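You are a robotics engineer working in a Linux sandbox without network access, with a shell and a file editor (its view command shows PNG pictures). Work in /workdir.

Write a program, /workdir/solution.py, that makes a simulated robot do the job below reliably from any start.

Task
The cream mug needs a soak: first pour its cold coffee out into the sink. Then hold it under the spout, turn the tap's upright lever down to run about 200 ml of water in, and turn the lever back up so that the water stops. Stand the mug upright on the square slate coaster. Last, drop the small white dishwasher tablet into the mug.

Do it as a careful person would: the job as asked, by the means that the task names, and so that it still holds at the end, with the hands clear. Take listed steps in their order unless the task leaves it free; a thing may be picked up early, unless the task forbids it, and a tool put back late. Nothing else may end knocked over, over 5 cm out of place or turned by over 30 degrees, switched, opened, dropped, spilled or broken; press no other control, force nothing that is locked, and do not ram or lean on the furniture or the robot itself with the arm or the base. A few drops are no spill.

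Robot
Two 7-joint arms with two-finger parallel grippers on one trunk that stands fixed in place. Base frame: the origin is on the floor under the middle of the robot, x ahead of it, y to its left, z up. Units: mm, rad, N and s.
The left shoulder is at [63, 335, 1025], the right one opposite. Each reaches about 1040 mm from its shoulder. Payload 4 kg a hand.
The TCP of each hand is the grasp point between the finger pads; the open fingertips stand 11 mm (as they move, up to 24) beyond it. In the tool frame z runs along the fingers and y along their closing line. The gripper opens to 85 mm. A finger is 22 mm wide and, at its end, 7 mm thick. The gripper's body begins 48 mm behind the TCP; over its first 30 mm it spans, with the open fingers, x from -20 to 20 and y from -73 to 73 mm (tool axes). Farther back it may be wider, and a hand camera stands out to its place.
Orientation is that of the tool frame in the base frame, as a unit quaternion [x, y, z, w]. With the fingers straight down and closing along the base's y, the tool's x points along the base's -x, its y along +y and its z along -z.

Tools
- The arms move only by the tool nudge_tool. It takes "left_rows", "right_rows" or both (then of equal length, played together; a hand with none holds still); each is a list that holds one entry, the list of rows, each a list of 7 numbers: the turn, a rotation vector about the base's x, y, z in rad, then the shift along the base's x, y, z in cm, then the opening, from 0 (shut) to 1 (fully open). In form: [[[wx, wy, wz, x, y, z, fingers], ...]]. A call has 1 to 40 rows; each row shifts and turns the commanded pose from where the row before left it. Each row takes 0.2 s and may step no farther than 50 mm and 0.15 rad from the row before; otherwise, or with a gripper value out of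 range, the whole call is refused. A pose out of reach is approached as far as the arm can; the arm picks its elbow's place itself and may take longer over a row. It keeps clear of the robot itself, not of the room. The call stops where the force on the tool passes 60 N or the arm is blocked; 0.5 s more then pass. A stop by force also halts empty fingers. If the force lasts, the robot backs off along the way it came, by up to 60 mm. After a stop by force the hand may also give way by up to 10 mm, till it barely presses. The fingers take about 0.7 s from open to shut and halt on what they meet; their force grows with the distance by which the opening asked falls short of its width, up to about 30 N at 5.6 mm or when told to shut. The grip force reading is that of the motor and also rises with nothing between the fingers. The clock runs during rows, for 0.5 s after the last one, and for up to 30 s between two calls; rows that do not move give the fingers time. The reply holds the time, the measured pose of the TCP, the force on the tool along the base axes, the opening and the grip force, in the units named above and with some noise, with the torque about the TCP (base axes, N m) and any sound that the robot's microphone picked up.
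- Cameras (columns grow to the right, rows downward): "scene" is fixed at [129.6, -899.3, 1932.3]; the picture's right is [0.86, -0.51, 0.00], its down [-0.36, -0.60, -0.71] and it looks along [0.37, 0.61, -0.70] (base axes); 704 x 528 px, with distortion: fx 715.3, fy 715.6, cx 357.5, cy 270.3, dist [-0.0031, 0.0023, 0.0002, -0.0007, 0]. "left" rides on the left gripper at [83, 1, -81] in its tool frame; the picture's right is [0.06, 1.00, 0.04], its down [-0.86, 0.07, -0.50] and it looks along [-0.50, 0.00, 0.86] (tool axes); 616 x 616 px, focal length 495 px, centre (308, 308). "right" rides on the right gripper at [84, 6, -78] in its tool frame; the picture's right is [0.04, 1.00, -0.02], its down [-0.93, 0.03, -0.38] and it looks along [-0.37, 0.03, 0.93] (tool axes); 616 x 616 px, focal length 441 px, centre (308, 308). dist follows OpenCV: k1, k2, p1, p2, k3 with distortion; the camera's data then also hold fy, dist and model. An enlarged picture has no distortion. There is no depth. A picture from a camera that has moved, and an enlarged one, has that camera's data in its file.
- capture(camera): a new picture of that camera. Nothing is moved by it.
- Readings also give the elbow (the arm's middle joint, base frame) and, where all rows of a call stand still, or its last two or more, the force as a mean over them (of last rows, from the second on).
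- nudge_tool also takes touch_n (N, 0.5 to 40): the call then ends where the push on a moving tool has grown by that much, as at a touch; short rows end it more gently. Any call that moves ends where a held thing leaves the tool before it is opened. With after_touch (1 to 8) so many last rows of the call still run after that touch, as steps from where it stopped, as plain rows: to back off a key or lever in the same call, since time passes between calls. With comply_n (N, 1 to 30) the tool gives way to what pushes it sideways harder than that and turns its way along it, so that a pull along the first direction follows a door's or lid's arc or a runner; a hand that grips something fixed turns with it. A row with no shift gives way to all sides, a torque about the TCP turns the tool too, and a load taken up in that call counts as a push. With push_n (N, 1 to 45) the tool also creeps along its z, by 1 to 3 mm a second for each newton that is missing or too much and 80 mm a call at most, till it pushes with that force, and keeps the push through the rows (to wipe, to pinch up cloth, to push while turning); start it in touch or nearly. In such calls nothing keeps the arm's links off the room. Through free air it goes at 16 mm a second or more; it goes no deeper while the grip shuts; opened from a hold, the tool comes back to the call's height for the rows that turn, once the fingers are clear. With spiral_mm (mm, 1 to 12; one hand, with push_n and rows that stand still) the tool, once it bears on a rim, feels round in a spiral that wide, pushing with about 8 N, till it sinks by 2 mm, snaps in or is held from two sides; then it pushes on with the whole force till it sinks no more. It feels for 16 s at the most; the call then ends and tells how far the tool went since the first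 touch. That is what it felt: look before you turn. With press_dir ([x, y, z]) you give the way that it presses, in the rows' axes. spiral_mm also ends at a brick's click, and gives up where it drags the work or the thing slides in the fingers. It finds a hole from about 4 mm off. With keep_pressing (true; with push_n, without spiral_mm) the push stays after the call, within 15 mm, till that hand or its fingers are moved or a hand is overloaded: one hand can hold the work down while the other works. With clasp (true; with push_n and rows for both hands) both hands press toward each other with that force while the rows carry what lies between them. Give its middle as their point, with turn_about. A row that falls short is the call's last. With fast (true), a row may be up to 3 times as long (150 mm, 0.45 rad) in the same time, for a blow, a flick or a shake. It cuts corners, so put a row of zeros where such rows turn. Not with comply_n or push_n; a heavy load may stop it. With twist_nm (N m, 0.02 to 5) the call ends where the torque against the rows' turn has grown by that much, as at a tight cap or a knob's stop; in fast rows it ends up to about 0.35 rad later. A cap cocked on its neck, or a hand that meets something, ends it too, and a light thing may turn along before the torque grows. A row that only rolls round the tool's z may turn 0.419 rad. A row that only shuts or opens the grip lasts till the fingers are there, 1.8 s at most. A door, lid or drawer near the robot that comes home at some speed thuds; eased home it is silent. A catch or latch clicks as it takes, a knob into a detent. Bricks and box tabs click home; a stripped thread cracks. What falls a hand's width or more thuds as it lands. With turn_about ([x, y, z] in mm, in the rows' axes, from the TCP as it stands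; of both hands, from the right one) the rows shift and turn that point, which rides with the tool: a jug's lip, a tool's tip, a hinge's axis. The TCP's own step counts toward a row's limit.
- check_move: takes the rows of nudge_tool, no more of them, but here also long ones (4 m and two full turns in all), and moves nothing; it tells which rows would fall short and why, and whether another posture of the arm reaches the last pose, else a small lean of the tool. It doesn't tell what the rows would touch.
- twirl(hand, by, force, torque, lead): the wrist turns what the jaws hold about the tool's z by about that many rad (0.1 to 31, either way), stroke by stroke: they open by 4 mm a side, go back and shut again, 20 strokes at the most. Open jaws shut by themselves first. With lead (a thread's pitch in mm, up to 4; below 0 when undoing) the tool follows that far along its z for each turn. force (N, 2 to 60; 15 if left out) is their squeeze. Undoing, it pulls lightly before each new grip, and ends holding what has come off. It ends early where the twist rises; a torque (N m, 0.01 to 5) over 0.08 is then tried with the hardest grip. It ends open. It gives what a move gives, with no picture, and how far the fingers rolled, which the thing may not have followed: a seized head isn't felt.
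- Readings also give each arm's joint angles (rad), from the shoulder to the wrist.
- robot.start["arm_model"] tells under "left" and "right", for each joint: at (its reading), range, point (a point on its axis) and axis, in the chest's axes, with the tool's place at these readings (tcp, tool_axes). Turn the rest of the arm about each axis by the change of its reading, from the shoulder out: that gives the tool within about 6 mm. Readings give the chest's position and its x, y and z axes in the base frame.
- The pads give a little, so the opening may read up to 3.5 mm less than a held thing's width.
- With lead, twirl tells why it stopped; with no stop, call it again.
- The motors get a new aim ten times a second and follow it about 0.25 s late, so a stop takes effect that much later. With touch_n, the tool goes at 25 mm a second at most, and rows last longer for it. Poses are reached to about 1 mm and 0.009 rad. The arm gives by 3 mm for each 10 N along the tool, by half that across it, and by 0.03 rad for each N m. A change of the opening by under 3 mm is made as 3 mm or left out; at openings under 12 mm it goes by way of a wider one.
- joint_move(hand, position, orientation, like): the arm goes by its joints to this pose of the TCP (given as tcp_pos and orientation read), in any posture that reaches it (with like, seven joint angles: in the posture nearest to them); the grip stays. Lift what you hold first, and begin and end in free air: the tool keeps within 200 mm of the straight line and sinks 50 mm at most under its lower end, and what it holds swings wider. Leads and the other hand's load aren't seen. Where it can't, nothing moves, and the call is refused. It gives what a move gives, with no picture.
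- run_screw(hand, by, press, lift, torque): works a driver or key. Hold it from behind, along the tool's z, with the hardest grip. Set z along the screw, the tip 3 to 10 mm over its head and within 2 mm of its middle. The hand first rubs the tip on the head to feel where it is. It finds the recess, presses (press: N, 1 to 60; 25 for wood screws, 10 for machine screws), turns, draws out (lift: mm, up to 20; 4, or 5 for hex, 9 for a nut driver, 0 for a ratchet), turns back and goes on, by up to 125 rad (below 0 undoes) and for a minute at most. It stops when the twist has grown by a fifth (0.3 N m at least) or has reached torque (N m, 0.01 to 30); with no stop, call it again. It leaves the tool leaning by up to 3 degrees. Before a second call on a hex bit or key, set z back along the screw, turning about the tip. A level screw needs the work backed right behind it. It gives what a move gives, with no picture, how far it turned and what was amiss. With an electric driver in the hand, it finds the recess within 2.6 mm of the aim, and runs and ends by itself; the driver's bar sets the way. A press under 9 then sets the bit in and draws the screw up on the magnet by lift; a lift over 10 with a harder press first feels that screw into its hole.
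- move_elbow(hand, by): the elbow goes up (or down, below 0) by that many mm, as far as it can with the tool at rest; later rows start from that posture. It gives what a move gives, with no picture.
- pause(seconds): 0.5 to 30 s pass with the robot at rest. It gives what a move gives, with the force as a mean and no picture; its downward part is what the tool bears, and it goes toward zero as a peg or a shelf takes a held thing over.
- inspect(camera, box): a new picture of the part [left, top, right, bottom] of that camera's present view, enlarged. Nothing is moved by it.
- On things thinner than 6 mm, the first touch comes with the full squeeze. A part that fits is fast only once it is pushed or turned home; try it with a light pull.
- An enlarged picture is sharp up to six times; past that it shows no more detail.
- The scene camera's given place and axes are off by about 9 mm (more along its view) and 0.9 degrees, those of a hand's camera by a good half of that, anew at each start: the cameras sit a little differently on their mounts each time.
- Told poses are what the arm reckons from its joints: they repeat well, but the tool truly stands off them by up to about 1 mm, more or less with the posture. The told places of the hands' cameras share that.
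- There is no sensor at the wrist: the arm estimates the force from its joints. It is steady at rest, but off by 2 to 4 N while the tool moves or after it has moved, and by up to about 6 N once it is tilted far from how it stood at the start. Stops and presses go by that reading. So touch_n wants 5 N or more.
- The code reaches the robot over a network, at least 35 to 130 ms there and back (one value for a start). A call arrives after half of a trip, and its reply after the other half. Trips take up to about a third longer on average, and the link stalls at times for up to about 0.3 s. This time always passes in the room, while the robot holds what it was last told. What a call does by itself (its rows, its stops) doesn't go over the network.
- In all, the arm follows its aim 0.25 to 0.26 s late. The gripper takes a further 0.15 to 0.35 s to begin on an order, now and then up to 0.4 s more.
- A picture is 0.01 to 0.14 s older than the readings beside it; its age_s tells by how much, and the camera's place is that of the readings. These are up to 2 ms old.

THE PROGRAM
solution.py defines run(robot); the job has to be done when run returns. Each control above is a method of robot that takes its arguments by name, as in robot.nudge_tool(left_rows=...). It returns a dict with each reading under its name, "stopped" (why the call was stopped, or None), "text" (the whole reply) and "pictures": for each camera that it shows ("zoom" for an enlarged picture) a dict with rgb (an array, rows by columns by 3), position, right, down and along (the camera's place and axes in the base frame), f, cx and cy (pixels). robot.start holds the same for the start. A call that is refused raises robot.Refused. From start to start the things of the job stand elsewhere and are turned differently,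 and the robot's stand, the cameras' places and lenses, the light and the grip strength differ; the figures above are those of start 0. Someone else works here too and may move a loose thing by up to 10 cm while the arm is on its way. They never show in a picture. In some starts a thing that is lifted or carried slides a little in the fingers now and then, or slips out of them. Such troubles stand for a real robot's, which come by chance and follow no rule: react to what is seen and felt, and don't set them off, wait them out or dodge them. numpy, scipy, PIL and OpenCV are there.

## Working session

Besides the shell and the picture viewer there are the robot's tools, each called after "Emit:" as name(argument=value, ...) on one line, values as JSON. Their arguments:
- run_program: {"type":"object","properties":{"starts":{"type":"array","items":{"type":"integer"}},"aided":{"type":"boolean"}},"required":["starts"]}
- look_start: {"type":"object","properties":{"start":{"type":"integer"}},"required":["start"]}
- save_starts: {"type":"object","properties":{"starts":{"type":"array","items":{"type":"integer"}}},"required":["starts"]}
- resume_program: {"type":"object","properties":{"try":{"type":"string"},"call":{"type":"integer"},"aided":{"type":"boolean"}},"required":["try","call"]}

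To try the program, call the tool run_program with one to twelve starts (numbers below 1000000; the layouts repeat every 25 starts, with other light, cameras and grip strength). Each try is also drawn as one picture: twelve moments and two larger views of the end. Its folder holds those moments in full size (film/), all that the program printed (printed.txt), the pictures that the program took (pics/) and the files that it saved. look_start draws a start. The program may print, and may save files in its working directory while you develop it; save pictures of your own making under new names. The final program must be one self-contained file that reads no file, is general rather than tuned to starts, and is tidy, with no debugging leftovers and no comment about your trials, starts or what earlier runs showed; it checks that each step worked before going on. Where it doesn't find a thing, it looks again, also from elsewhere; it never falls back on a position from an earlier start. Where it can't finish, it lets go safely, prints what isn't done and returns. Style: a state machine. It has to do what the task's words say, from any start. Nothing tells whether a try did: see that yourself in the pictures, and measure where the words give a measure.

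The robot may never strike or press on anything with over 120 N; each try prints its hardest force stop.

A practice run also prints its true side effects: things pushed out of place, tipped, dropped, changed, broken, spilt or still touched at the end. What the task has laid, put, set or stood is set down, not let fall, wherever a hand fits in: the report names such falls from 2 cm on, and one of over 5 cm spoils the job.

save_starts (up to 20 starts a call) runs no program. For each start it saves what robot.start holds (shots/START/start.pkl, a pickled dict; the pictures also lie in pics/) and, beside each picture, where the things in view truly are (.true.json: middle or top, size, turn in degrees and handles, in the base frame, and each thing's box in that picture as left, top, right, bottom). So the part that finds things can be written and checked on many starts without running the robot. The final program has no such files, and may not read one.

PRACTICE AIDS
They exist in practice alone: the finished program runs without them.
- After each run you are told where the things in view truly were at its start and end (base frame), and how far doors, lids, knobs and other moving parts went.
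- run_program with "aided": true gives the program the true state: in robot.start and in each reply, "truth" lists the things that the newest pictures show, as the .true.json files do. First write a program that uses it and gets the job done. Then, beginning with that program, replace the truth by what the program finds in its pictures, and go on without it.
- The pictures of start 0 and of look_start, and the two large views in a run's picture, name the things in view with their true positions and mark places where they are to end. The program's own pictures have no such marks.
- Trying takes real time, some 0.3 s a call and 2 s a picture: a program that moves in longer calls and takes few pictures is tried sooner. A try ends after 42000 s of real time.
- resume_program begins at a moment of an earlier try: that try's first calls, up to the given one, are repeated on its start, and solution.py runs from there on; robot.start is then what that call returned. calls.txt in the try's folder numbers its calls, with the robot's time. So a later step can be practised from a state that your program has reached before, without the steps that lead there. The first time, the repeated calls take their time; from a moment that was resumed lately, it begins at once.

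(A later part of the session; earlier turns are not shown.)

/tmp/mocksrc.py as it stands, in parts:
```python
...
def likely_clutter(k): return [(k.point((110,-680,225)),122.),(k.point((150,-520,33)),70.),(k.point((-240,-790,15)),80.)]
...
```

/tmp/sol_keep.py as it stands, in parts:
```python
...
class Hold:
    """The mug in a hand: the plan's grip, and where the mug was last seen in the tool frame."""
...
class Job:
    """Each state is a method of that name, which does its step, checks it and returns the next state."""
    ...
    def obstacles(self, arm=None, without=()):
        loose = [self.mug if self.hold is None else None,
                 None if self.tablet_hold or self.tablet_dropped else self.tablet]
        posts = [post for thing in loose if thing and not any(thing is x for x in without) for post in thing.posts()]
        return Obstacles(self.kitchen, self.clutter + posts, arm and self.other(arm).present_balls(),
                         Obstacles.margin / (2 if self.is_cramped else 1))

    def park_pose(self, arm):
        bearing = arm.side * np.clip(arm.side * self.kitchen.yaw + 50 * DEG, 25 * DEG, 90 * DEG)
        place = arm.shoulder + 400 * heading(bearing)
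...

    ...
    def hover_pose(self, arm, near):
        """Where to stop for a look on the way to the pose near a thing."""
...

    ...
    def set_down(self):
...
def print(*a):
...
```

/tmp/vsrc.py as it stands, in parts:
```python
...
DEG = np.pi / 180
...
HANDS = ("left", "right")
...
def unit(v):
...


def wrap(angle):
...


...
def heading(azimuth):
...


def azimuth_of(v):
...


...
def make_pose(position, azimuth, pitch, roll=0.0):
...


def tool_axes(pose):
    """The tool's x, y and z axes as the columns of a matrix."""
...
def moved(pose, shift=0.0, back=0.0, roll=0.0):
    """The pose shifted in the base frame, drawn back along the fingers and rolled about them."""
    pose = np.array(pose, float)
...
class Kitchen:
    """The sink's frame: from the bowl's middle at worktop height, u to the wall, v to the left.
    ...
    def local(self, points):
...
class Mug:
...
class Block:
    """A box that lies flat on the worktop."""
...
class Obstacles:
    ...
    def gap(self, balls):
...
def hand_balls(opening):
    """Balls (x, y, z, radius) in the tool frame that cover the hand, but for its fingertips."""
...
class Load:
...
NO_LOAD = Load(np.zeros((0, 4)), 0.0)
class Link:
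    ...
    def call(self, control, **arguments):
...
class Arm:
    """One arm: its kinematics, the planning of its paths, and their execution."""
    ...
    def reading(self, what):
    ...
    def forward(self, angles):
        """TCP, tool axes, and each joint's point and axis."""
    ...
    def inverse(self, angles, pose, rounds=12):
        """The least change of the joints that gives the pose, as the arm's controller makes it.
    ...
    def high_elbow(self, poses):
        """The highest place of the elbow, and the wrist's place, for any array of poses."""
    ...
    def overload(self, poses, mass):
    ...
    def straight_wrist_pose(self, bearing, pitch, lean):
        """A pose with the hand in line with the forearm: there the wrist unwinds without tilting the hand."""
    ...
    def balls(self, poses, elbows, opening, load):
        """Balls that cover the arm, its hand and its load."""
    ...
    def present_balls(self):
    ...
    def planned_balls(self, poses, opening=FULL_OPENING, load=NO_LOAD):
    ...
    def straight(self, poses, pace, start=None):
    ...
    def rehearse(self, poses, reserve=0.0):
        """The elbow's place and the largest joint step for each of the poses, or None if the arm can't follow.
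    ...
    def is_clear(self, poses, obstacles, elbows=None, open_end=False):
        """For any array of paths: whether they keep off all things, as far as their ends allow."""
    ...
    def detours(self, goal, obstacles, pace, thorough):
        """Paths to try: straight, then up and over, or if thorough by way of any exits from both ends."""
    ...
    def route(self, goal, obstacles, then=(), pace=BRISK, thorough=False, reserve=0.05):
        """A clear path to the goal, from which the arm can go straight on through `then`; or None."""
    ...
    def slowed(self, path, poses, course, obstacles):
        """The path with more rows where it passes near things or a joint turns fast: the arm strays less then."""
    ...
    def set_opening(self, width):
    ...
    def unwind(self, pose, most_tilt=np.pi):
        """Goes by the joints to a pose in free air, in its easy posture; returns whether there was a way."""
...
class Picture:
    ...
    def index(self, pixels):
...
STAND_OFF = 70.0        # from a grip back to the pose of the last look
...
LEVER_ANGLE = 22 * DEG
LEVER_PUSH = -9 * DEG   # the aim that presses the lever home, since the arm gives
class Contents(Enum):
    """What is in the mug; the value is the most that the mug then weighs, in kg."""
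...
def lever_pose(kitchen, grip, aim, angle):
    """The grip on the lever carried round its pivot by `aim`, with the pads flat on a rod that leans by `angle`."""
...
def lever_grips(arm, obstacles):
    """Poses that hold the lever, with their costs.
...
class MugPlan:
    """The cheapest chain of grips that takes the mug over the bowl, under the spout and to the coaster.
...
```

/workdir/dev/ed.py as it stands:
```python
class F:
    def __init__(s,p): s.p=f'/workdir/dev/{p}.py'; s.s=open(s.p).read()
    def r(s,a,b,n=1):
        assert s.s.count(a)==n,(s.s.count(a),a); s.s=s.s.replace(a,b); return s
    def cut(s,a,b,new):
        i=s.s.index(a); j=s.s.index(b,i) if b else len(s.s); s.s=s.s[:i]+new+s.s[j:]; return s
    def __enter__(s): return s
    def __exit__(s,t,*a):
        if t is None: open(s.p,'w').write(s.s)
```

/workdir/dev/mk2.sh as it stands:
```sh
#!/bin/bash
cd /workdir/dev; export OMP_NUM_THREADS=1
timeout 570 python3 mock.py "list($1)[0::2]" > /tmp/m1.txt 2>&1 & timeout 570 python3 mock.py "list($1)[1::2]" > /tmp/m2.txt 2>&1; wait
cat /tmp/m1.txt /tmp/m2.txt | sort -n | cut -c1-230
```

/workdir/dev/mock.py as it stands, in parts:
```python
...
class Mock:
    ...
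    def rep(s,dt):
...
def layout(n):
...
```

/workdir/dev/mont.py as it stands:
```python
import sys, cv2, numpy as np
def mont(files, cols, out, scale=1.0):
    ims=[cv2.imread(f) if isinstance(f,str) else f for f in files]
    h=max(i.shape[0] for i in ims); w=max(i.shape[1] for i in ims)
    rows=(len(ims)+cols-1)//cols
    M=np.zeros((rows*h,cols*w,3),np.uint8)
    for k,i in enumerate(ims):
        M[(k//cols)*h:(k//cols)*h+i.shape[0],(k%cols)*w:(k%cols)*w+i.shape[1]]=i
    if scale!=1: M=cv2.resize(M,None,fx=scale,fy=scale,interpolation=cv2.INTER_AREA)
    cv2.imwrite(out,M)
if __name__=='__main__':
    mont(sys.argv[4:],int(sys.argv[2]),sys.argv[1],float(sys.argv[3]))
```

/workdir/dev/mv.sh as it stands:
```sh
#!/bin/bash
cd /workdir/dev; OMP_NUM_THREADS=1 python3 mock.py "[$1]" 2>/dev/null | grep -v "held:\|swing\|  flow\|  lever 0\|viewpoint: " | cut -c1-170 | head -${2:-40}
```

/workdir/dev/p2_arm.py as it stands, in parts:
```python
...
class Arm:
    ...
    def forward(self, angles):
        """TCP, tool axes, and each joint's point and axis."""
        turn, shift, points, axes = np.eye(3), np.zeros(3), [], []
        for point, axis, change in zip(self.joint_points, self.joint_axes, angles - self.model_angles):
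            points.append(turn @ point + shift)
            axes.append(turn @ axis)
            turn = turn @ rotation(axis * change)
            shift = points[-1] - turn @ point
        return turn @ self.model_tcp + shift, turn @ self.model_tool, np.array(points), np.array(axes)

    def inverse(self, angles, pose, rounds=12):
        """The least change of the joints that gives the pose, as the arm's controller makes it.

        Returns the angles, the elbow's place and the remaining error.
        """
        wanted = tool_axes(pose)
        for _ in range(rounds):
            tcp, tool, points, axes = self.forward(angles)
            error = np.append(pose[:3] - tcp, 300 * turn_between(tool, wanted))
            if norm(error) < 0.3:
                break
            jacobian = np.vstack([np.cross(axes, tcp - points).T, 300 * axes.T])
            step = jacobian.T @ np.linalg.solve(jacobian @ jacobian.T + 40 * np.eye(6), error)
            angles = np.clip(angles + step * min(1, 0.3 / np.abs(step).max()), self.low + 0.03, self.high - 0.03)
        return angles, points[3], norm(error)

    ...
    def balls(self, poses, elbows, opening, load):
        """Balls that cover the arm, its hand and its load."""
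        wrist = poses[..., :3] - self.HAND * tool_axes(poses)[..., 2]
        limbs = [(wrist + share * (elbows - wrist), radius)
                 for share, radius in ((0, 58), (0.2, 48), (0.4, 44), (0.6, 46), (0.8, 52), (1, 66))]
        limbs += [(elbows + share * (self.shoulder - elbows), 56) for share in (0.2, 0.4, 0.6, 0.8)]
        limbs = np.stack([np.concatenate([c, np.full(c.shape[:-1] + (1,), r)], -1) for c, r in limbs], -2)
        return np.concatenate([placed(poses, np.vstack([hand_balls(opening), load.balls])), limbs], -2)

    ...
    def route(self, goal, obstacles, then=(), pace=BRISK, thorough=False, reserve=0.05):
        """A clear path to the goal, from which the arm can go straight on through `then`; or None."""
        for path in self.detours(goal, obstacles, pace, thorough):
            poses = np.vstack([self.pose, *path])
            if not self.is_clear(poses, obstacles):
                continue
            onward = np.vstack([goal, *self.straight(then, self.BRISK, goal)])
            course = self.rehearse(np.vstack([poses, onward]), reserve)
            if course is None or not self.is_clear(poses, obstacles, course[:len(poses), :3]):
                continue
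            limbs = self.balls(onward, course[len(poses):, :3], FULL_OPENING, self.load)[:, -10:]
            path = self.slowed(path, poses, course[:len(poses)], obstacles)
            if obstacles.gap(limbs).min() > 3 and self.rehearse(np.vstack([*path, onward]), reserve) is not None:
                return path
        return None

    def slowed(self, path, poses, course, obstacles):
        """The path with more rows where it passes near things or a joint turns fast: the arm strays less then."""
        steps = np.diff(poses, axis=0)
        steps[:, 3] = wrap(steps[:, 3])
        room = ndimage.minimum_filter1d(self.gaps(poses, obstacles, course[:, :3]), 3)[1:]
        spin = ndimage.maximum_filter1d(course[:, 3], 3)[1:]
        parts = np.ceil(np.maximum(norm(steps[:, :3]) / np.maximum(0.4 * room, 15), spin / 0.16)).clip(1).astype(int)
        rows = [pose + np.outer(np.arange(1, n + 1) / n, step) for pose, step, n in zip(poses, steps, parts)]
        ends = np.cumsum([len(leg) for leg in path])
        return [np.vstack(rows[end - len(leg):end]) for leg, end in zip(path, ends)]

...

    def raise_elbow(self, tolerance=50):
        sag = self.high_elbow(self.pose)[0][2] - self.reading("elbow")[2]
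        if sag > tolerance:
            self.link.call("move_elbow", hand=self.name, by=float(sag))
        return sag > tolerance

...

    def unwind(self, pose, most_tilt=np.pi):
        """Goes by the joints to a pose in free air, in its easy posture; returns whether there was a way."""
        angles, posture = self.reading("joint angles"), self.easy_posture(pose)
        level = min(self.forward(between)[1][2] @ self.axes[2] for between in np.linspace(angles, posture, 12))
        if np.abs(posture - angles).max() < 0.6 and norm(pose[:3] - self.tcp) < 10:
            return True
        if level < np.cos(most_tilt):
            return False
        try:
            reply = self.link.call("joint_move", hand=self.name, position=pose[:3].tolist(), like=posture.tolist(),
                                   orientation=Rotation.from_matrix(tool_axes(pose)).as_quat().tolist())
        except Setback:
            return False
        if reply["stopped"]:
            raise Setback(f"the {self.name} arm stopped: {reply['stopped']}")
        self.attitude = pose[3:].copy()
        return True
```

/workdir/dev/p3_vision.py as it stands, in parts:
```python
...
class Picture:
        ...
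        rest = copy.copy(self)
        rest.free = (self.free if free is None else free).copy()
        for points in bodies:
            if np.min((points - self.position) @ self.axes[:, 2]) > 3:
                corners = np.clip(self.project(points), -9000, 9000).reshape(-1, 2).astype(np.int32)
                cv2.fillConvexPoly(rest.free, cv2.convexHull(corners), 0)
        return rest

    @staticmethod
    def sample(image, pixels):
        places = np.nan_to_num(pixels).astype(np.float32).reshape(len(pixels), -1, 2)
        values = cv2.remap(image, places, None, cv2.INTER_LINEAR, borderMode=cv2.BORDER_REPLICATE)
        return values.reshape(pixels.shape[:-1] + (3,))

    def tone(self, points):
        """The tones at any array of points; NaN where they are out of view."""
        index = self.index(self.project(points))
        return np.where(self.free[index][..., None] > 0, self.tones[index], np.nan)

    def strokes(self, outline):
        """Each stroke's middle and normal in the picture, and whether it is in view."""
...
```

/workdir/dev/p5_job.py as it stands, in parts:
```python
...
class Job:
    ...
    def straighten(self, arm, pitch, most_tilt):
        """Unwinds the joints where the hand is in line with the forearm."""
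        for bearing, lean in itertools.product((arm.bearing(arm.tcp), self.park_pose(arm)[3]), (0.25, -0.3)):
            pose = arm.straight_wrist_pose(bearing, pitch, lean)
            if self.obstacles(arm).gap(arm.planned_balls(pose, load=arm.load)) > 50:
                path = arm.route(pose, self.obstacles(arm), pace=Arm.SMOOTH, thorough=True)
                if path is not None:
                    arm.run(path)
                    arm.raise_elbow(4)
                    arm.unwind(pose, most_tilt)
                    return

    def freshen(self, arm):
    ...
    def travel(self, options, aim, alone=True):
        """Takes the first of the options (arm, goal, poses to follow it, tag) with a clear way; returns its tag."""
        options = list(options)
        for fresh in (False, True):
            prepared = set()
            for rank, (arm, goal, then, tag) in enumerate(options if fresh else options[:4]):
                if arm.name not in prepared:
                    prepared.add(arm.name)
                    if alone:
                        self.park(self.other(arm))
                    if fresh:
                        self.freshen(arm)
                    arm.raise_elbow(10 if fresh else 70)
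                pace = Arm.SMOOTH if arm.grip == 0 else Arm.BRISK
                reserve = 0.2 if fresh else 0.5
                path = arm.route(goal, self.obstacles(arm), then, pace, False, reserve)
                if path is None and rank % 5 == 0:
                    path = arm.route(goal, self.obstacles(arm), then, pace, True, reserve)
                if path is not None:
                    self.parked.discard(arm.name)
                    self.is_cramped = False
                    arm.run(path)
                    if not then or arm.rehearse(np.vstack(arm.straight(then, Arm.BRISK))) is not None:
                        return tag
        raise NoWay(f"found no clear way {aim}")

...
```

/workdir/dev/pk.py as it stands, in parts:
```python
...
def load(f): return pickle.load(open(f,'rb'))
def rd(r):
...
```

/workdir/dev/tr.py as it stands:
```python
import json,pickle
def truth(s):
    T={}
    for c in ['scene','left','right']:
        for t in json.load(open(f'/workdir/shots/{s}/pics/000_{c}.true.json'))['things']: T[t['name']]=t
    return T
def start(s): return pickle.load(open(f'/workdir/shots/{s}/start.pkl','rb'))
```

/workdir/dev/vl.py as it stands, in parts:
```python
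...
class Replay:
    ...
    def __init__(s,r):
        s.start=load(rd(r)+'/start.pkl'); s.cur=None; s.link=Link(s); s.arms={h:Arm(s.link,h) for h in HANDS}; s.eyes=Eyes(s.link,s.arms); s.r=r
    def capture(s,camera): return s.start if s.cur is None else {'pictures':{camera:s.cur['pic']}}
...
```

View /workdir/runs/021_start111/film.png

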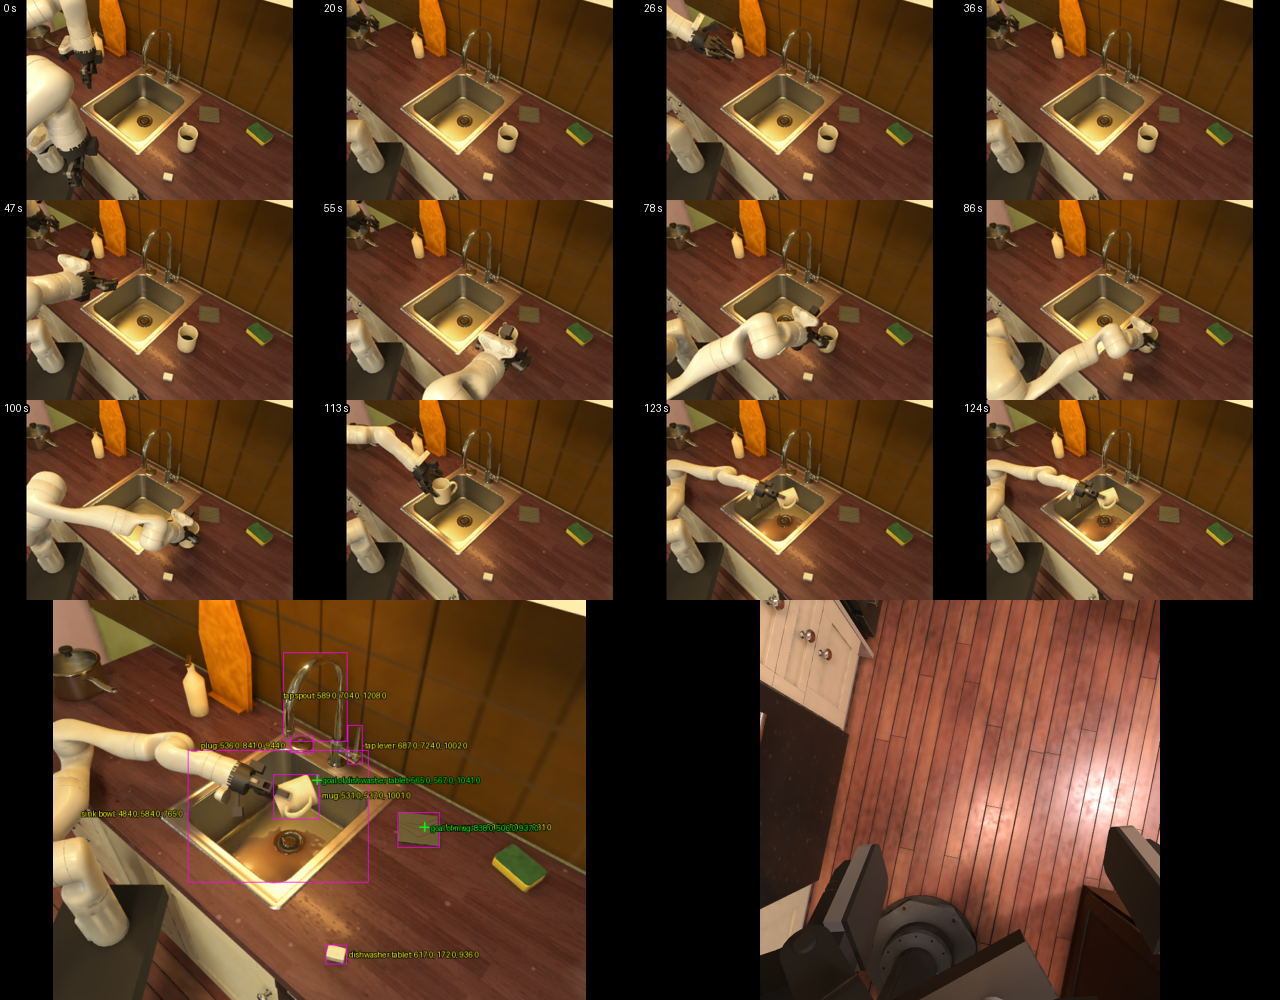

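```bash
cd /workdir/dev; cat mock.py; ls ../runs/020_start108/*.pkl | tail -32 | head -8 | xargs -n1 basename; tail -5 ../runs/020_start108/calls.txt
```

```text
"""Kinematic stand-in for the robot, to test the planner on many layouts."""
import sys,io,contextlib,time as _t,copy
src=''.join(open(f'/workdir/dev/{p}.py').read() for p in ['p1_base','p2_arm','p3_stub','p4_plan','p5_job','p6_stub','p7_debug'])
open('/tmp/mocksrc.py','w').write(src); exec(compile(src,'/tmp/mocksrc.py','exec'))
from tr import truth,start
time.sleep=lambda s:TRUE["robot"].rep(s)
class Mock:
    MOCK=1
    class Refused(Exception): pass
    def __init__(s,st,T):
        s.T=T; s.t=0; TRUE.clear(); TRUE.update(T); s.k=true_kitchen()
        T['tap lever']={'name':'tap lever','now':0,'handles':[s.k.point(Kitchen.LEVER_GRIP)]}
        s.start=dict(st,truth=list(T.values())); L=Link(s); s.A={h:Arm(L,h) for h in HANDS}
        s.q={h:np.array(st[h+'_joint angles']) for h in HANDS}; s.w={h:85. for h in HANDS}; s.held={h:None for h in HANDS}; s.water=0; s.mingap=99; s.short=0; s.picks=0; s.lv=None; s.jm=0; s.br=0; s.M=0
    def rep(s,dt):
        s.t+=dt; s.water+=dt*1.7*s.T['tap lever']['now']; d={'stopped':None,'time_s':round(s.t,1),'truth':list(s.T.values())}
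        for h in HANDS:
            t,R,P,_=s.A[h].forward(s.q[h]); F=[0,0,-s.water/102]
            d.update({h+'_tcp_pos':t,h+'_orientation':Rotation.from_matrix(R).as_quat(),h+'_joint angles':s.q[h],h+'_elbow':P[3],h+'_opening':s.w[h],h+'_wrist_force':F,h+'_mean force':F})
        return d
    def pose(s,t,R):
        az=azimuth_of(R[:,2]) if abs(R[2,2])<0.9999 else 0.; p=make_pose(t,az,np.arcsin(np.clip(-R[2,2],-1,1))); x=R[:,0]@tool_axes(p); p[5]=np.arctan2(x[1],x[0]); return p
    def capture(s,camera): return dict(s.rep(0.1),pictures={})
    def pause(s,seconds): return s.rep(seconds+0.5)
    def move_elbow(s,hand,by):
        a=s.A[hand]; t,R,P,A=a.forward(s.q[hand]); p=s.pose(t,R); z0=P[3][2]; s.br+=by<0
        for i in range(60):
            t,R,P,A=a.forward(s.q[hand]); n=np.linalg.svd(np.vstack([np.cross(A,t-P).T,300*A.T]))[2][-1]
            c=[a.inverse(s.q[hand]+0.05*g*n,p) for g in(1,-1)]; c=max(c,key=lambda c:c[1][2]*by)
            if (c[1][2]-P[3][2])*np.sign(by)<=0.05 or c[2]>1 or abs(P[3][2]-z0)>abs(by): break
            s.q[hand]=c[0]
        return s.rep(2)
    def joint_move(s,hand,position,orientation,like):
        s.jm+=1
        s.q[hand],_,e=s.A[hand].inverse(np.array(like),s.pose(np.array(position),Rotation.from_quat(orientation).as_matrix())); assert e<2; return s.rep(8)
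    def nudge_tool(s,left_rows=None,right_rows=None,**k):
        h='left' if left_rows else 'right'; rows=np.array((left_rows or right_rows)[0]); a=s.A[h]
        assert len(rows)<=40 and norm(rows[:,:3]).max()<=0.15 and norm(rows[:,3:6]).max()<=5,(len(rows),norm(rows[:,:3]).max(),norm(rows[:,3:6]).max())
        t,R,_,_=a.forward(s.q[h]); o=HANDS[1-HANDS.index(h)]; to,Ro,Po,_=s.A[o].forward(s.q[o]); ob=Obstacles(s.k,likely_clutter(s.k)[:1],s.A[o].balls(s.pose(to,Ro),Po[3],s.w[o],a.load))
        for r in rows:
            t=t+10*r[3:6]; R=rotation(r[:3])@R; p=s.pose(t,R); s.q[h],el,e=a.inverse(s.q[h],p); s.short=max(s.short,e)
            s.M=max(s.M,a.moment(p,el,a.load.mass)); g=ob.gap(a.balls(p,el,s.w[h],a.load))
            if g<min(s.mingap,0): print('            GAP',g)
            s.mingap=min(s.mingap,g); H=s.held[h]
            if r[6]*85>s.w[h]: s.held[h]=None; s.w[h]=r[6]*85
            elif H=='lever':
                d=(t-s.lv)@s.k.axes; s.T['tap lever']['now']=max(0,np.arctan2(-d[0],d[2]+85)/DEG)
            elif H:
                m=s.T[H[0]]; c=t+R@H[1]; m['centre']=c; m['yaw']=azimuth_of(R@H[2])/DEG; m['foot_top_z']=[round(c[2]-m['size'][2]/2),round(c[2]+m['size'][2]/2)]
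                if H[0]=='mug' and abs(p[5])>1.5 and p[4]<1.2: s.water=0
                l=s.k.local(c); floor=s.k.top-(170*s.k.scale if abs(l[0])<185 and abs(l[1])<168 else 0)
                if 'touch_n' in k and m['foot_top_z'][0]<=floor: return dict(s.rep(0.5),stopped='touch')
            elif r[6]*85<s.w[h]:
                s.w[h]=r[6]*85
                for n,rad in(('dishwasher tablet',30),('mug',45)):
                    m=s.T[n]
                    if r[6]==0 and norm(np.array(m['centre'])-t)<rad:
                        s.held[h]=(n,(m['centre']-t)@R,heading(m['yaw']*DEG)@R); s.picks+=1
                        s.w[h]=m['size'][1] if n=='mug' or abs(s.held[h][2][1])<0.5 else m['size'][0]
                if r[6]==0 and norm(t-s.k.point(Kitchen.LEVER_GRIP))<20: s.held[h]='lever'; s.w[h]=11.; s.lv=t
            s.rep(0.2)
        return s.rep(0.5)
def layout(n):
    st=start(n%25); T=copy.deepcopy(truth(n%25))
    if n<25: return st,T
    rng=np.random.default_rng(n); TRUE.update(T); k=true_kitchen()
    rob=k.local(np.zeros(3))*k.scale+rng.uniform(-1,1,3)*[12,40,0]; yaw=k.yaw+rng.uniform(-4,4)*DEG
    o=-rotation(UP*yaw)@rob; T['sink bowl']['centre']=[o[0],o[1],0]; T['sink bowl']['yaw']=yaw/DEG-90; k=true_kitchen(); P=[]
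    for name,lo,hi,far in(('mug',(-270,-600),(30,-260),950),('slate coaster',(-150,-520),(235,-280),980),('dishwasher tablet',(-295,-700),(95,-250),900)):
        while 1:
            p=k.point([*rng.uniform(lo,hi),0])
            if all(norm(p-q)>115 for q in P) and all(norm(p[:2]-t[:2])>r+40 for t,r in likely_clutter(k)) and min(norm(p[:2]-[60,y]) for y in(330,-330))<far: break
        P.append(p); T[name]['centre'][:2]=p[:2]; T[name]['yaw']=rng.uniform(-180,180)
    return st,T
if __name__=='__main__':
    ns=eval(sys.argv[1])
    import signal
    def _alarm(*a): signal.alarm(1); raise TimeoutError()
    signal.signal(signal.SIGALRM,_alarm)
    for n in ns:
        st,T=layout(n); m=Mock(st,T); buf=io.StringIO(); t0=_t.time(); signal.alarm(50)
        if len(ns)==1: print({n:m.k.local(np.array(T[n]['centre'])).round() for n in ('mug','slate coaster','dishwasher tablet')},T['mug']['yaw']-m.k.yaw/DEG, m.k.local(np.zeros(3)),m.k.yaw/DEG)
        try:
            with contextlib.redirect_stdout(buf): run(m)
        except Exception as e:
            if len(ns)==1: raise
            print(n,'EXC',repr(e)[:100]); continue
        finally:
            signal.alarm(0)
            if len(ns)==1: print(buf.getvalue())
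        o=buf.getvalue().split('\n'); why=[o[i-1].strip() for i,l in enumerate(o) if 'RECOVER' in l]
        lv=[l.split('lever: ')[1].split(' #')[0]+l.split(']')[1].split('err')[0] for l in o if 'to the lever:' in l][:1]
        print(n,f'yaw {m.k.yaw/DEG:.0f} t {m.t:.0f} cpu {_t.time()-t0:.0f} picks {m.picks} jm {m.jm} br {m.br} M {m.M:.0f} gap {m.mingap:.0f} short {m.short:.0f} water {m.water:.0f}',*lv,'STAND' if any('FILL_ST' in l for l in o) else '',o[-2][:60],why[:2],flush=True)
s33_left_fill-run_water-watch_hold.pkl
s34_left_fill-run_water-watch_hold.pkl
s35_left_fill-watch_hold.pkl
s36_right_fill-leave_lever.pkl
s37_left_fill-watch_hold.pkl
s38_left_carry_mug-watch_hold.pkl
s39_scene_set_down-notice_moves.pkl
s40_left_carry_mug-watch_hold.pkl
127 488.5 s capture
128 507.9 s capture
129 509.2 s capture
130 529.1 s capture
131 530.5 s capture
```

```bash
cd /workdir/dev; cat p3_stub.py | head -30; cat > rs.py <<'E'
"""resume a debug run's moment in the kinematic mock"""
from mock import *
from pk import load,rd
import glob
def resume(r,n,hand=None,pitch=None,handle=0,contents=Contents.WATER):
    d=load(glob.glob(f'{rd(r)}/s{n:02d}_*.pkl')[0]); st=load(rd(r)+'/start.pkl'); j=d['job']; k=Kitchen(**j['kitchen'])
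    _,T=layout(int(r.split('.')[1])%25); m=Mock(st,T); m.k=k
    for h in HANDS: m.q[h]=np.array(d['state'][h+'_joint angles']); m.w[h]=d['state'][h+'_opening']
    J=Job(m); J.link.readings.update(m.rep(0)); J.kitchen=k; J.surveyed=True; J.clutter=d['clutter']; J.contents=contents
    J.mug=j['mug'] and Mug(**j['mug']); J.coaster=j['coaster'] and Block(**j['coaster']); J.tablet=j['tablet'] and Block(**j['tablet'])
    for h,a in J.arms.items(): a.attitude=m.pose(a.tcp,a.axes)[3:]; a.load=Load(d['loads'][h],contents.value if h==hand else 0); a.grip=0 if h==hand else a.opening/85
    if hand:
        g=list(itertools.product(HANDS,MugPlan.PITCHES)).index((hand,pitch*DEG)); a=J.arms[hand]
        hb=a.load.balls[-4,:3]@tool_axes(make_pose(np.zeros(3),0.,pitch*DEG)).T; handle=azimuth_of(hb-3*heading(0.))
        J.hold=Hold(a,g,int(round(handle/DEG/10))%36,pitch*DEG,handle,*d['hold'])
    return m,J
E
cat > a5.py <<'E'
from rs import *
m,J=resume('20.108',39,'left',20); a=J.arms['left']; k=J.kitchen
print(a.reading('joint angles').round(2).tolist(),a.low,a.high,J.hold.handle/DEG,k.local(a.tcp))
J.plan=MugPlan(J.arms,J.mug,J.coaster,J.obstacles())
puts=J.plan.puts(J.contents,J.hold.grip,J.hold.turn,1); print([(k.local(J.plan.spots[s]).round().tolist(),round(wrap(z-k.yaw)/DEG)) for s,z in puts][:6])
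ob=J.obstacles(a)
for bearing,lean in itertools.product((a.bearing(a.tcp),J.park_pose(a)[3]),(0.25,-0.3)):
    pose=a.straight_wrist_pose(bearing,J.hold.pitch,lean); print(k.local(pose[:3]),ob.gap(a.planned_balls(pose,load=a.load)))
    for th in (False,True):
        R=[]
        for path in a.detours(pose,ob,Arm.SMOOTH,th):
            poses=np.vstack([a.pose,*path])
            if not a.is_clear(poses,ob): R.append('c'); continue
            q=a.reading('joint angles'); most=np.maximum(np.abs(q)+0.08,a.high[0]-0.05); why='ok'
            for i,p in enumerate(poses):
                q2,e,err=a.inverse(q,p); st=np.abs(q2-q).max(); q=q2
                if err>2.5 or st>.7 or np.any(np.abs(q)>most): why=f'{i}:e{err:.0f}s{st:.1f}j{np.flatnonzero(np.abs(q)>most)}'; break
            R.append(why)
        print(th,' '.join(R))
E
python3 a5.py
```

```text
TRUE={}
SINK_RIM=(0,0,205)
def note(*a): pass
@dataclass
class Mount:
    position: np.ndarray
    axes: np.ndarray
@dataclass
class Inside:
    rim: np.ndarray
    axis: np.ndarray
    volume: float = None
    is_dark: bool = False
class Pic:
    def without(s,*a): return s
class Eyes:
    def __init__(s,link,arms):
        s.link=link; s.arms=arms; s.mounts={}; TRUE.clear(); TRUE['robot']=link.robot
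        for h,a in arms.items():
            c=link.readings['pictures'][h]
            s.mounts[h]=Mount((c['position']-a.tcp)@a.axes,a.axes.T@np.c_[c['right'],c['down'],c['along']])
        for t in link.readings['truth']: TRUE[t['name']]=t
    def snap(s,name):
        for t in s.link.call('capture',camera=name)['truth']: TRUE[t['name']]=t
        return Pic()
    def measure_kitchen(s,pictures,k): return k
    def align_scene(s,*a): pass
def true_kitchen():
    k=TRUE['sink bowl']; return Kitchen(np.array([*k['centre'][:2],k['foot_top_z'][1]]),(k['yaw']+90)*DEG,(k['size'][0]+k['size'][1])/727)
def find_sink(p): return true_kitchen()
[0.83, 1.07, 0.88, 1.79, -2.84, 0.85, 2.22] [-3.1 -2.2 -3.1  0.  -3.1 -2.  -3.1] [3.1 2.2 3.1 2.5 3.1 2.  3.1] -44.000000000000014 [32.5  3.6 12.7]
[([-65.0, -270.0, 0.0], -17), ([-65.0, -270.0, 0.0], -7), ([-65.0, -270.0, 0.0], -27), ([-125.0, -330.0, 0.0], -27), ([-125.0, -330.0, 0.0], -17), ([-125.0, -270.0, 0.0], -17)]
[-34.1  32.1 334.5] 30.2588372739759
False c c c c c c c c c c c 17:e1s1.0j[] 17:e1s1.0j[] c c 41:e79s0.2j[0] 41:e79s0.2j[0]
True ok ok ok ok ok ok ok ok ok ok ok ok ok ok ok 28:e7s0.2j[0] 25:e40s0.2j[0] 33:e42s0.1j[0] 20:e4s0.5j[4 6] ok ok ok ok ok ok ok ok ok 35:e0s0.3j[6] ok 38:e42s0.1j[0] ok ok ok 23:e8s0.6j[4 6] 44:e1s0.2j[0] 26:e0s0.1j[2] 51:e11s0.2j[0]
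[-247.9  123.7  328.7] 212.04922284949777
False ok c c c c c c c c c c 18:e0s1.5j[] 18:e0s1.5j[] c c ok ok
True ok ok ok ok ok ok ok ok 19:e17s0.7j[4 6] 19:e17s0.8j[4 6] ok 22:e8s0.3j[0] 26:e2s0.3j[0] c 27:e4s0.2j[0] ok ok 19:e0s0.7j[] 18:e0s0.5j[6] ok ok 24:e127s0.7j[0] 23:e0s0.8j[] 19:e0s0.2j[6] 19:e3s0.8j[4 6] 37:e0s0.2j[0] c ok 32:e4s0.4j[0] ok 20:e0s1.3j[] 18:e1s0.4j[6] 30:e0s0.1j[6] 44:e0s0.3j[0] c ok ok 32:e35s0.3j[0 4 6] 43:e0s0.0j[6]
[-229.1  850.2  334.5] 74.612783399386
False c c c c c c c c c c c 17:e1s1.0j[] 17:e1s1.0j[] c c ok ok
True c ok ok ok ok ok ok ok ok ok ok c c 41:e11s0.4j[2] ok c ok ok ok c ok 27:e0s0.1j[2] c 47:e0s0.1j[2] c 27:e0s0.1j[2] 23:e19s0.1j[] 25:e18s0.0j[] ok 35:e10s0.0j[2] 19:e3s0.1j[] 32:e1s0.1j[2] 26:e6s0.1j[2] c ok c 30:e0s0.1j[0]
[-378.6  672.   328.7] 123.52659034099139
False c c c c c c c c c c c 18:e0s1.5j[] 18:e0s1.5j[] c c ok ok
True c 34:e0s0.1j[2] 35:e1s0.1j[2] 35:e22s0.1j[2] 36:e21s0.1j[2] 32:e13s0.0j[2] 36:e21s0.1j[2] c 33:e0s0.1j[2] 50:e3s0.2j[2] 32:e14s0.0j[2] 42:e0s0.2j[2] 39:e14s0.1j[2] 48:e0s0.1j[2] 34:e10s0.0j[2] 38:e17s0.3j[2] 51:e0s0.1j[2] 43:e15s0.0j[2] 48:e0s0.2j[4] 48:e0s0.1j[4] 26:e0s0.1j[2] 37:e0s0.0j[2] 25:e19s0.3j[0 2] 35:e22s0.1j[2] 28:e0s0.1j[2] 33:e0s0.8j[] 59:e1s0.1j[2] 56:e0s0.1j[2] 35:e8s0.1j[2] c ok ok c 67:e0s0.2j[2] 35:e2s0.0j[2] 30:e10s0.1j[2] c 72:e4s0.2j[2] 45:e5s0.1j[2]
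```

```bash
cd /workdir/dev; sed -n 95,112p ../runs/020_start108/calls.txt | tr '\n' ';'; cat > a5.py <<'E'
from rs import *
m,J=resume('20.108',39,'left',20); a=J.arms['left']; k=J.kitchen
J.plan=MugPlan(J.arms,J.mug,J.coaster,J.obstacles())
ob=J.obstacles(a); print([(k.local(t).round().tolist(),round(r)) for t,r in ob.posts], k.local(J.arms['right'].tcp),k.local(a.reading('elbow')),k.local(a.high_elbow(a.pose)[0]))
for bearing,lean in itertools.product((a.bearing(a.tcp),J.park_pose(a)[3]),(0.25,-0.3)):
    pose=a.straight_wrist_pose(bearing,J.hold.pitch,lean); print(a.route(pose,ob,pace=Arm.SMOOTH,thorough=True) is not None)
d=load(glob.glob(rd('20.108')+'/s39*')[0])['state']; print(d['left_tcp_pos'],a.tcp,a.pose[3:]/DEG,a.overload(a.pose,a.load.mass))
b=a.present_balls(); print(ob.gap(b[:,None]).round())
E
python3 a5.py
```

```text
95 256.1 s nudge_tool;96 256.1 s capture;97 259.4 s nudge_tool;98 261.1 s nudge_tool;99 261.2 s capture;100 261.4 s capture;101 262.6 s capture;102 266.5 s nudge_tool;103 273.8 s nudge_tool;104 277.1 s joint_move;105 277.2 s capture;106 281.6 s move_elbow;107 300.0 s nudge_tool;108 300.1 s capture;109 301.3 s capture;110 319.6 s capture;111 320.9 s capture;112 340.3 s capture;[([146.0, -812.0, 229.0], 122), ([-223.0, -835.0, 32.0], 47), ([-233.0, -785.0, 32.0], 47), ([-238.0, -740.0, 32.0], 47), ([-220.0, -399.0, 15.0], 22)] [-497.1 -670.3  336.7] [-453.     8.3  330.1] [-377.8  178.9  401.3]
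True
True
True
True
[791.9, 111.4, 908.8] [791.7 110.9 909.7] [-16.5  19.5   0.1] -425.1901576350924
[121. 116. 122. 110. 118. 127. 105.  83.  75.  77.  92. 126. 116.  83.  62.  50.  50.  55. 100.  88.  78. 119. 123. 107. 107. 122. 122. 122. 122. 122. 122. 117. 117. 132. 132. 147. 149. 137. 133.
 122. 112. 101.  94.  97. 106. 116.  58. 110. 155. 200. 245. 284. 280. 276. 282. 278.]
```

```bash
cd /workdir/dev; sed -i "s/resume('20.108',39/resume('20.108',41/; s/s39/s41/" a5.py; echo 'print(a.reading("joint angles").round(2).tolist(),d["left_elbow"],a.reading("elbow"))' >> a5.py; python3 a5.py; grep -A12 "261.1 s  SET_DOWN" ../runs/020_start108/log.txt | cut -c1-200
```

```text
[([146.0, -812.0, 229.0], 122), ([-223.0, -835.0, 32.0], 47), ([-233.0, -785.0, 32.0], 47), ([-238.0, -740.0, 32.0], 47), ([-220.0, -399.0, 15.0], 22)] [-496.5 -670.3  335.9] [-394.8  139.3  397.9] [-377.7  179.   401.2]
False
False
False
False
[791.9, 111.5, 908.8] [791.9 111.6 909.3] [-16.4  19.6   0.1] -425.0376725354554
[121. 117. 123. 111. 118. 127. 104.  82.  75.  77.  92. 125. 116.  83.  62.  50.  50.  55. 100.  88.  78. 119. 124. 107. 106. 122. 122. 122. 122. 122. 122. 117. 117. 131. 131. 146. 149. 137. 133.
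 123. 113. 102.  95.  98. 107. 117.  58. 123. 182. 235. 287. 284. 307. 286. 282. 287.]
[0.44, 0.89, 0.23, 1.78, -3.06, 0.75, 2.92] [360.0, 196.0, 1288.0] [ 359.7  195.6 1287.9]
 261.1 s  SET_DOWN
               . snap 39 scene set_down-notice_moves
               . coaster True [(14, 0.99, array([-144., -526.,    6.])), (0, 0.56, array([-123., -526.,    6.])), (-3, 0.46, array([-159., -526.,    6.]))]
               . tablet True [(12, 0.63, array([-222., -394.,   15.])), (4, 0.49, array([-218., -386.,   25.])), (1, 0.42, array([-214., -394.,   35.]))]
          found no clear way to stand the mug down
 281.6 s  RECOVER
 300.0 s  CARRY_MUG
               . snap 40 left carry_mug-watch_hold
               . inside 0.92 0.84 [-0.1 -0.1 -0.2] [ 0. -0.] 206 0.18
 300.0 s  SET_DOWN
               . snap 41 scene set_down-notice_moves
               . coaster True [(14, 0.99, array([-144., -526.,    6.])), (0, 0.55, array([-123., -526.,    6.])), (-3, 0.46, array([-159., -525.,    6.]))]
               . tablet True [(12, 0.65, array([-222., -394.,   15.])), (5, 0.5, array([-218., -386.,   25.])), (1, 0.42, array([-214., -394.,   35.]))]
```

```bash
cd /workdir/dev; cat > e1.py <<'E'
from ed import F
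with F('p2_arm') as f:
    f.r('''        """TCP, tool axes, and each joint's point and axis."""''','''        """TCP, tool axes, and each joint's point and axis."""''')
    f.r('''            jacobian = np.vstack([np.cross(axes, tcp - points).T, 300 * axes.T])
            step =''','''            jacobian = self.jacobian(tcp, points, axes)
            step =''')
    f.r('''    def inverse(self, angles, pose, rounds=12):''','''    @staticmethod
    def jacobian(tcp, points, axes):
        return np.vstack([np.cross(axes, tcp - points).T, 300 * axes.T])

    def inverse(self, angles, pose, rounds=12):''')
    f.r('''        limbs += [(elbows + share * (self.shoulder - elbows), 56) for share in (0.2, 0.4, 0.6, 0.8)]
''','''        limbs += [(elbows + share * (self.shoulder - elbows), 56) for share in (0.2, 0.4, 0.6, 0.8)]
        limbs += [(elbows + side * unit(np.cross(elbows - self.shoulder, wrist - elbows)), 52) for side in (-48, 48)]
''')
    f.cut("            onward = np.vstack([goal, *self.straight(then","    def slowed(",'''            course = self.rehearse(poses, reserve)
            if course is None or not self.is_clear(poses, obstacles, course[:, :3]):
                continue
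            path = self.slowed(path, poses, course, obstacles)
            if self.can_go_on(path, then, obstacles, reserve):
                return path
        return None

    def can_go_on(self, path, then, obstacles, reserve=0.0):
        """Whether, after the path, the arm can go straight on through `then` with its limbs off all things."""
        poses = np.vstack([self.pose, *path])
        onward = np.vstack([poses[-1], *self.straight(then, self.BRISK, poses[-1])])
        course = self.rehearse(np.vstack([poses, onward]), reserve)
        if course is None:
            return False
        limbs = self.balls(onward, course[len(poses):, :3], 0, NO_LOAD)[:, len(hand_balls(0)):]
        return obstacles.gap(limbs).min() > (3 if path else 0)

''')
    f.cut("    def raise_elbow(","    def unwind(",'''    def elbow_room(self, by):
        """How much of this rise or fall the elbow can make before a rolling joint nears its stop."""
        angles, room = self.reading("joint angles"), 0.0
        most, start = np.maximum(np.abs(angles) + 0.02, self.high[0] - 0.45), self.forward(angles)[2][3, 2]
        for _ in range(60):
            tcp, _, points, axes = self.forward(angles)
            idle = np.linalg.svd(self.jacobian(tcp, points, axes))[2][-1]
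            rise = self.jacobian(points[3], points, axes)[2, :3] @ idle[:3]
            angles, elbow, _ = self.inverse(angles + 0.06 * np.sign(rise * by) * idle, self.pose)
            if abs(room) < abs(by) and np.any(np.abs(angles) > most):
                return room
            room = elbow[2] - start
        return by

    def move_elbow(self, by):
        if abs(by) > 8:
            self.link.call("move_elbow", hand=self.name, by=float(by))

    def raise_elbow(self, tolerance):
        sag = self.high_elbow(self.pose)[0][2] - self.reading("elbow")[2]
        if sag > tolerance:
            self.move_elbow(self.elbow_room(sag))

    def brace(self, lowest):
        """Swings the elbow out sideways, which takes load off the shoulder at a long reach."""
        self.move_elbow(max(self.shoulder[2] + 10, lowest) - self.reading("elbow")[2])

''')
with F('p5_job') as f:
    f.r('''                    arm.raise_elbow(4)
                    arm.unwind(pose, most_tilt)
                    return
''','''                    arm.raise_elbow(8)
                    arm.unwind(pose, most_tilt)
                    return
        if arm.reading("elbow")[2] > self.kitchen.top + 260:        # a lower elbow may free a joint from its stop
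            arm.move_elbow(arm.elbow_room(-70))
''')
    f.r('''                    if not then or arm.rehearse(np.vstack(arm.straight(then, Arm.BRISK))) is not None:
''','''                    arm.raise_elbow(70)
                    if not then or arm.can_go_on([], then, self.obstacles(arm)):
''')
E
python3 e1.py; cat > a5.py <<'E'
from rs import *
for n in (39,41):
    m,J=resume('20.108',n,'left',20); a=J.arms['left']; k=J.kitchen; J.parked.add('right')
    print(a.elbow_room(70),a.elbow_room(-70))
    J.plan=MugPlan(J.arms,J.mug,J.coaster,J.obstacles()); J.notice_moves=lambda *a:False; J.watch_hold=lambda:0; J.lower_mug=lambda *a:0; J.see_mug=lambda *a:None
    for i in range(3):
        try: print(J.set_down()); break
        except Setback as e: print(e, a.reading('joint angles'))
E
python3 a5.py; ./mk2.sh "range(25)"
```

```text
6.350358229709627 -70
            to stand the mug down: left #0/25 at [ -66. -270.  100.] az -17 pitch 19 err 0.1 q [ 0.9  0.9  0.1  1.3 -1.3 -0.6  1. ]
State.PICK_MUG
0.0 -70
found no clear way to stand the mug down [ 0.5  0.9  0.3  1.8 -3.1  0.8  2.9]
            to stand the mug down: left #0/25 at [ -66. -270.  101.] az -17 pitch 19 err 0.2 q [-2.  -1.  -2.4  1.3  1.4  0.2 -2.2]
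State.PICK_MUG
0 yaw 1 t 279 cpu 16 picks 3 jm 5 br 0 M 3146 gap 27 short 1 water 201 right az 40 pitch 0   The job is done. []
1 yaw -1 t 256 cpu 18 picks 3 jm 4 br 1 M 3217 gap 26 short 0 water 201 right az 40 pitch 0   The job is done. []
2 yaw -2 t 277 cpu 19 picks 3 jm 5 br 0 M 3138 gap 28 short 0 water 200 right az 43 pitch 0   The job is done. []
3 yaw 6 t 245 cpu 14 picks 3 jm 4 br 0 M 3283 gap 27 short 0 water 200 right az 31 pitch 0   The job is done. []
4 yaw 2 t 342 cpu 23 picks 4 jm 6 br 0 M 3232 gap 27 short 0 water 182 right az 37 pitch 0   The job is done. []
5 yaw 40 t 310 cpu 22 picks 3 jm 6 br 1 M 3205 gap 19 short 0 water 202 left az 40 pitch 0  STAND The job is done. []
6 yaw 43 t 263 cpu 8 picks 3 jm 5 br 0 M 2878 gap 28 short 0 water 200 left az 40 pitch 0  STAND The job is done. []
7 EXC TimeoutError()
8 yaw 7 t 249 cpu 12 picks 3 jm 5 br 0 M 3254 gap 27 short 0 water 182 right az 31 pitch 0   The job is done. []
9 yaw 43 t 250 cpu 10 picks 3 jm 3 br 0 M 2894 gap 24 short 0 water 202 left az 40 pitch 0  STAND The job is done. []
10 yaw -2 t 302 cpu 31 picks 4 jm 4 br 0 M 3114 gap 27 short 0 water 200 right az 43 pitch 0   The job is done. []
11 yaw 49 t 317 cpu 29 picks 3 jm 6 br 2 M 2734 gap 25 short 1 water 202 left az 40 pitch 10  STAND The job is done. []
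12 yaw -38 t 249 cpu 20 picks 3 jm 4 br 1 M 2491 gap 14 short 0 water 201 right az 43 pitch 0  STAND The job is done. []
13 yaw -5 t 286 cpu 23 picks 3 jm 6 br 1 M 3065 gap 24 short 0 water 200 right az 43 pitch 0   The job is done. []
14 yaw 1 t 269 cpu 21 picks 3 jm 5 br 0 M 3186 gap 27 short 0 water 200 right az 40 pitch 0   The job is done. []
15 yaw 6 t 257 cpu 9 picks 3 jm 5 br 0 M 3250 gap 27 short 0 water 199 right az 31 pitch 0   The job is done. []
16 yaw 41 t 320 cpu 16 picks 3 jm 6 br 0 M 2982 gap 24 short 0 water 200 left az 34 pitch 5  STAND The job is done. []
17 yaw 1 t 243 cpu 18 picks 3 jm 2 br 0 M 3242 gap 22 short 0 water 182 right az 37 pitch 0   The job is done. []
18 yaw 5 t 273 cpu 19 picks 3 jm 5 br 1 M 3207 gap 7 short 0 water 199 right az 34 pitch 0   The job is done. []
19 yaw 3 t 332 cpu 30 picks 4 jm 6 br 0 M 3118 gap 14 short 0 water 201 right az 43 pitch 0   The job is done. []
20 yaw -7 t 269 cpu 19 picks 3 jm 6 br 0 M 3062 gap 22 short 0 water 201 right az 46 pitch 0   The job is done. []
21 yaw 5 t 308 cpu 29 picks 4 jm 5 br 0 M 3198 gap 25 short 0 water 201 right az 40 pitch 0   The job is done. []
22 yaw 1 t 301 cpu 34 picks 4 jm 5 br 0 M 3063 gap 9 short 0 water 182 right az 43 pitch 0   The job is done. []
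23 yaw 52 t 283 cpu 13 picks 3 jm 5 br 0 M 2597 gap -0 short 0 water 201 left az 43 pitch 5  STAND The job is done. []
24 yaw 43 t 292 cpu 14 picks 3 jm 5 br 0 M 3125 gap 24 short 0 water 200 left az 34 pitch 0  STAND The job is done. []
```

```bash
cd /workdir/dev; ./mv.sh 7 60 | grep -v swing | cut -c1-170 | head -50; python3 mock.py "[23]" | grep -B3 -A3 GAP | cut -c1-170 | head -20
```

```text
{'mug': array([-145., -595.,   48.]), 'slate coaster': array([  60., -298.,    4.]), 'dishwasher tablet': array([ -70., -284.,    9.])} -131.0 [-737.   123.4 -902.9] 47.0
   0.0 s  SURVEY
  45.1 s  PICK_MUG
            to the mug: right #0/2 at [-250. -493.  127.] az -37 pitch 10 err 0.2 q [ 0.5  0.7  0.1  1.7 -0.4 -0.7  0.3]
  71.3 s  CARRY_MUG
  71.4 s  POUR
            over the bowl: right #0/40 at [-90.  10.  85.] az 10 pitch 10 err 0.1 q [ 0.9  0.9 -0.2  1.4 -0.1 -0.5  0.3]
 100.1 s  CARRY_MUG
 100.2 s  SET_DOWN
            to stand the mug down: right #0/25 at [-248. -270.   91.] az 3 pitch 10 err 0.1 q [ 0.2  0.7 -0.3  1.9  0.5 -0.8 -0. ]
 113.7 s  PICK_MUG
            to the mug: left #0/12 at [-262. -196.  218.] az -77 pitch 60 err 0.0 q [-2.1 -0.4 -2.   1.4 -0.7  1.2  0.7]
 148.1 s  CARRY_MUG
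 148.2 s  SET_DOWN
            to stand the mug down: left #5/23 at [ 45.  -0. -65.] az 3 pitch 60 err 0.1 q [-2.8 -0.8 -2.3  1.7 -0.5  0.5 -0.3]
 169.8 s  FILL_STANDING
          the hands can't reach spout and lever at once, so the mug stands under the spout
          found no clear way to the lever
 177.8 s  RECOVER
          the mug holds 0 ml
 183.9 s  FILL_STANDING
          the hands can't reach spout and lever at once, so the mug stands under the spout
          found no clear way to the lever
 189.9 s  RECOVER
          the mug holds 0 ml
 196.8 s  FILL_STANDING
          the hands can't reach spout and lever at once, so the mug stands under the spout
          found no clear way to the lever
 203.8 s  RECOVER
Not done: running the water in; standing the mug on the coaster; dropping the tablet in

            to a viewpoint: left #0/10 at [-193.   65.  313.] az -18 pitch 40 err 0.0 q [-1.3 -0.2  0.7  1.8 -0.8  1.3  1.5]
            to a viewpoint: left #0/10 at [-193.   65.  313.] az -18 pitch 40 err 0.0 q [-1.3 -0.2  0.7  1.8 -0.8  1.3  1.5]
            to a viewpoint: right #0/10 at [-268. -203.  312.] az 42 pitch 20 err 0.2 q [ 0.8  0.8 -0.8  1.1 -0.   0.3  0.6]
            GAP -0.47885522663371205
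            to a viewpoint: right #1/10 at [-311. -124.  312.] az 27 pitch 20 err 0.0 q [ 1.5  0.6  0.1  1.2 -0.1  0.1 -0. ]
            to a viewpoint: right #0/20 at [-250. -371.  299.] az 9 pitch 30 err 0.2 q [ 1.2  0.5  0.2  1.2 -0.1  0.4  0. ]
            to a viewpoint: right #0/20 at [-343. -351.  308.] az 12 pitch 40 err 0.1 q [ 1.3  0.4  0.2  1.2 -0.1  0.7  0. ]
```

```bash
cd /workdir/dev; cat > a5.py <<'E'
from mock import *
st,T=layout(7); m=Mock(st,T); J=Job(m); k=J.kitchen=m.k; J.surveyed=True; J.clutter=likely_clutter(k)
for a in J.arms.values(): a.unwind(J.park_pose(a)); J.parked.add(a.name)
for h,a in J.arms.items():
    g,c=lever_grips(a,J.obstacles()); print(h,len(g),c[:12].round(2).tolist()); ob=J.obstacles(a); a.set_opening(32)
    for grip in g[:3]:
        near=moved(grip,back=STAND_OFF); hov=J.hover_pose(a,near); then=(near,grip,lever_pose(k,grip,LEVER_ANGLE,LEVER_ANGLE),lever_pose(k,grip,LEVER_PUSH,0.))
        print(k.local(hov[:3]),(grip[3:]-[k.yaw,0,0])/DEG,ob.gap(a.planned_balls(np.array([hov,*then]),32)))
        for th in (0,1):
            R=[]
            for path in a.detours(hov,ob,Arm.BRISK,th):
                poses=np.vstack([a.pose,*path])
                if not a.is_clear(poses,ob): R.append('c'); continue
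                co=a.rehearse(poses,0.2)
                if co is None: R.append('r'); continue
                if not a.is_clear(poses,ob,co[:,:3]): R.append('e'); continue
                on=np.vstack([hov,*a.straight(then,Arm.BRISK,hov)]); co=a.rehearse(np.vstack([poses,on]),0.2)
                if co is None: R.append('R'); continue
                b=a.balls(on,co[len(poses):,:3],0,NO_LOAD)[:,-12:]; G=ob.gap(b[:,:,None]); R.append(f'{G.min():.0f}@{G.min(0).argmin()}')
            print(' '.join(R))
E
python3 a5.py
```

```text
left 60 [1.21, 1.21, 1.24, 1.28, 1.3, 1.34, 1.34, 1.38, 1.39, 1.4, 1.4, 1.41]
[ 107.3 -149.3  186.6] [34.  0.  0.] [107.3  78.9  39.4  52.7  34.7]
c c c c c c c R c c c R c c c c c
R R R 77@8 R R R R R R R R R r R R R R R r R R R R R R R R R c R R R R e R R
[ 103.  -142.6  186.6] [31.  0.  0.] [108.   78.6  37.9  52.8  33.2]
c c c c c c c R c c c R c c c c c
R R R R R R R R R R R R R R r R R R R R R R R R R R R R R R R R R R R R R
[ 103.5 -142.3  199.6] [31.  5.  0.] [105.3  84.   37.8  54.1  33.2]
c c c c c c c R c c c R c c c c c
c R R 91@8 R R R R R R R R R R R R R c R R c R R R R R r R R R R R R R R R R R
right 0 []
```

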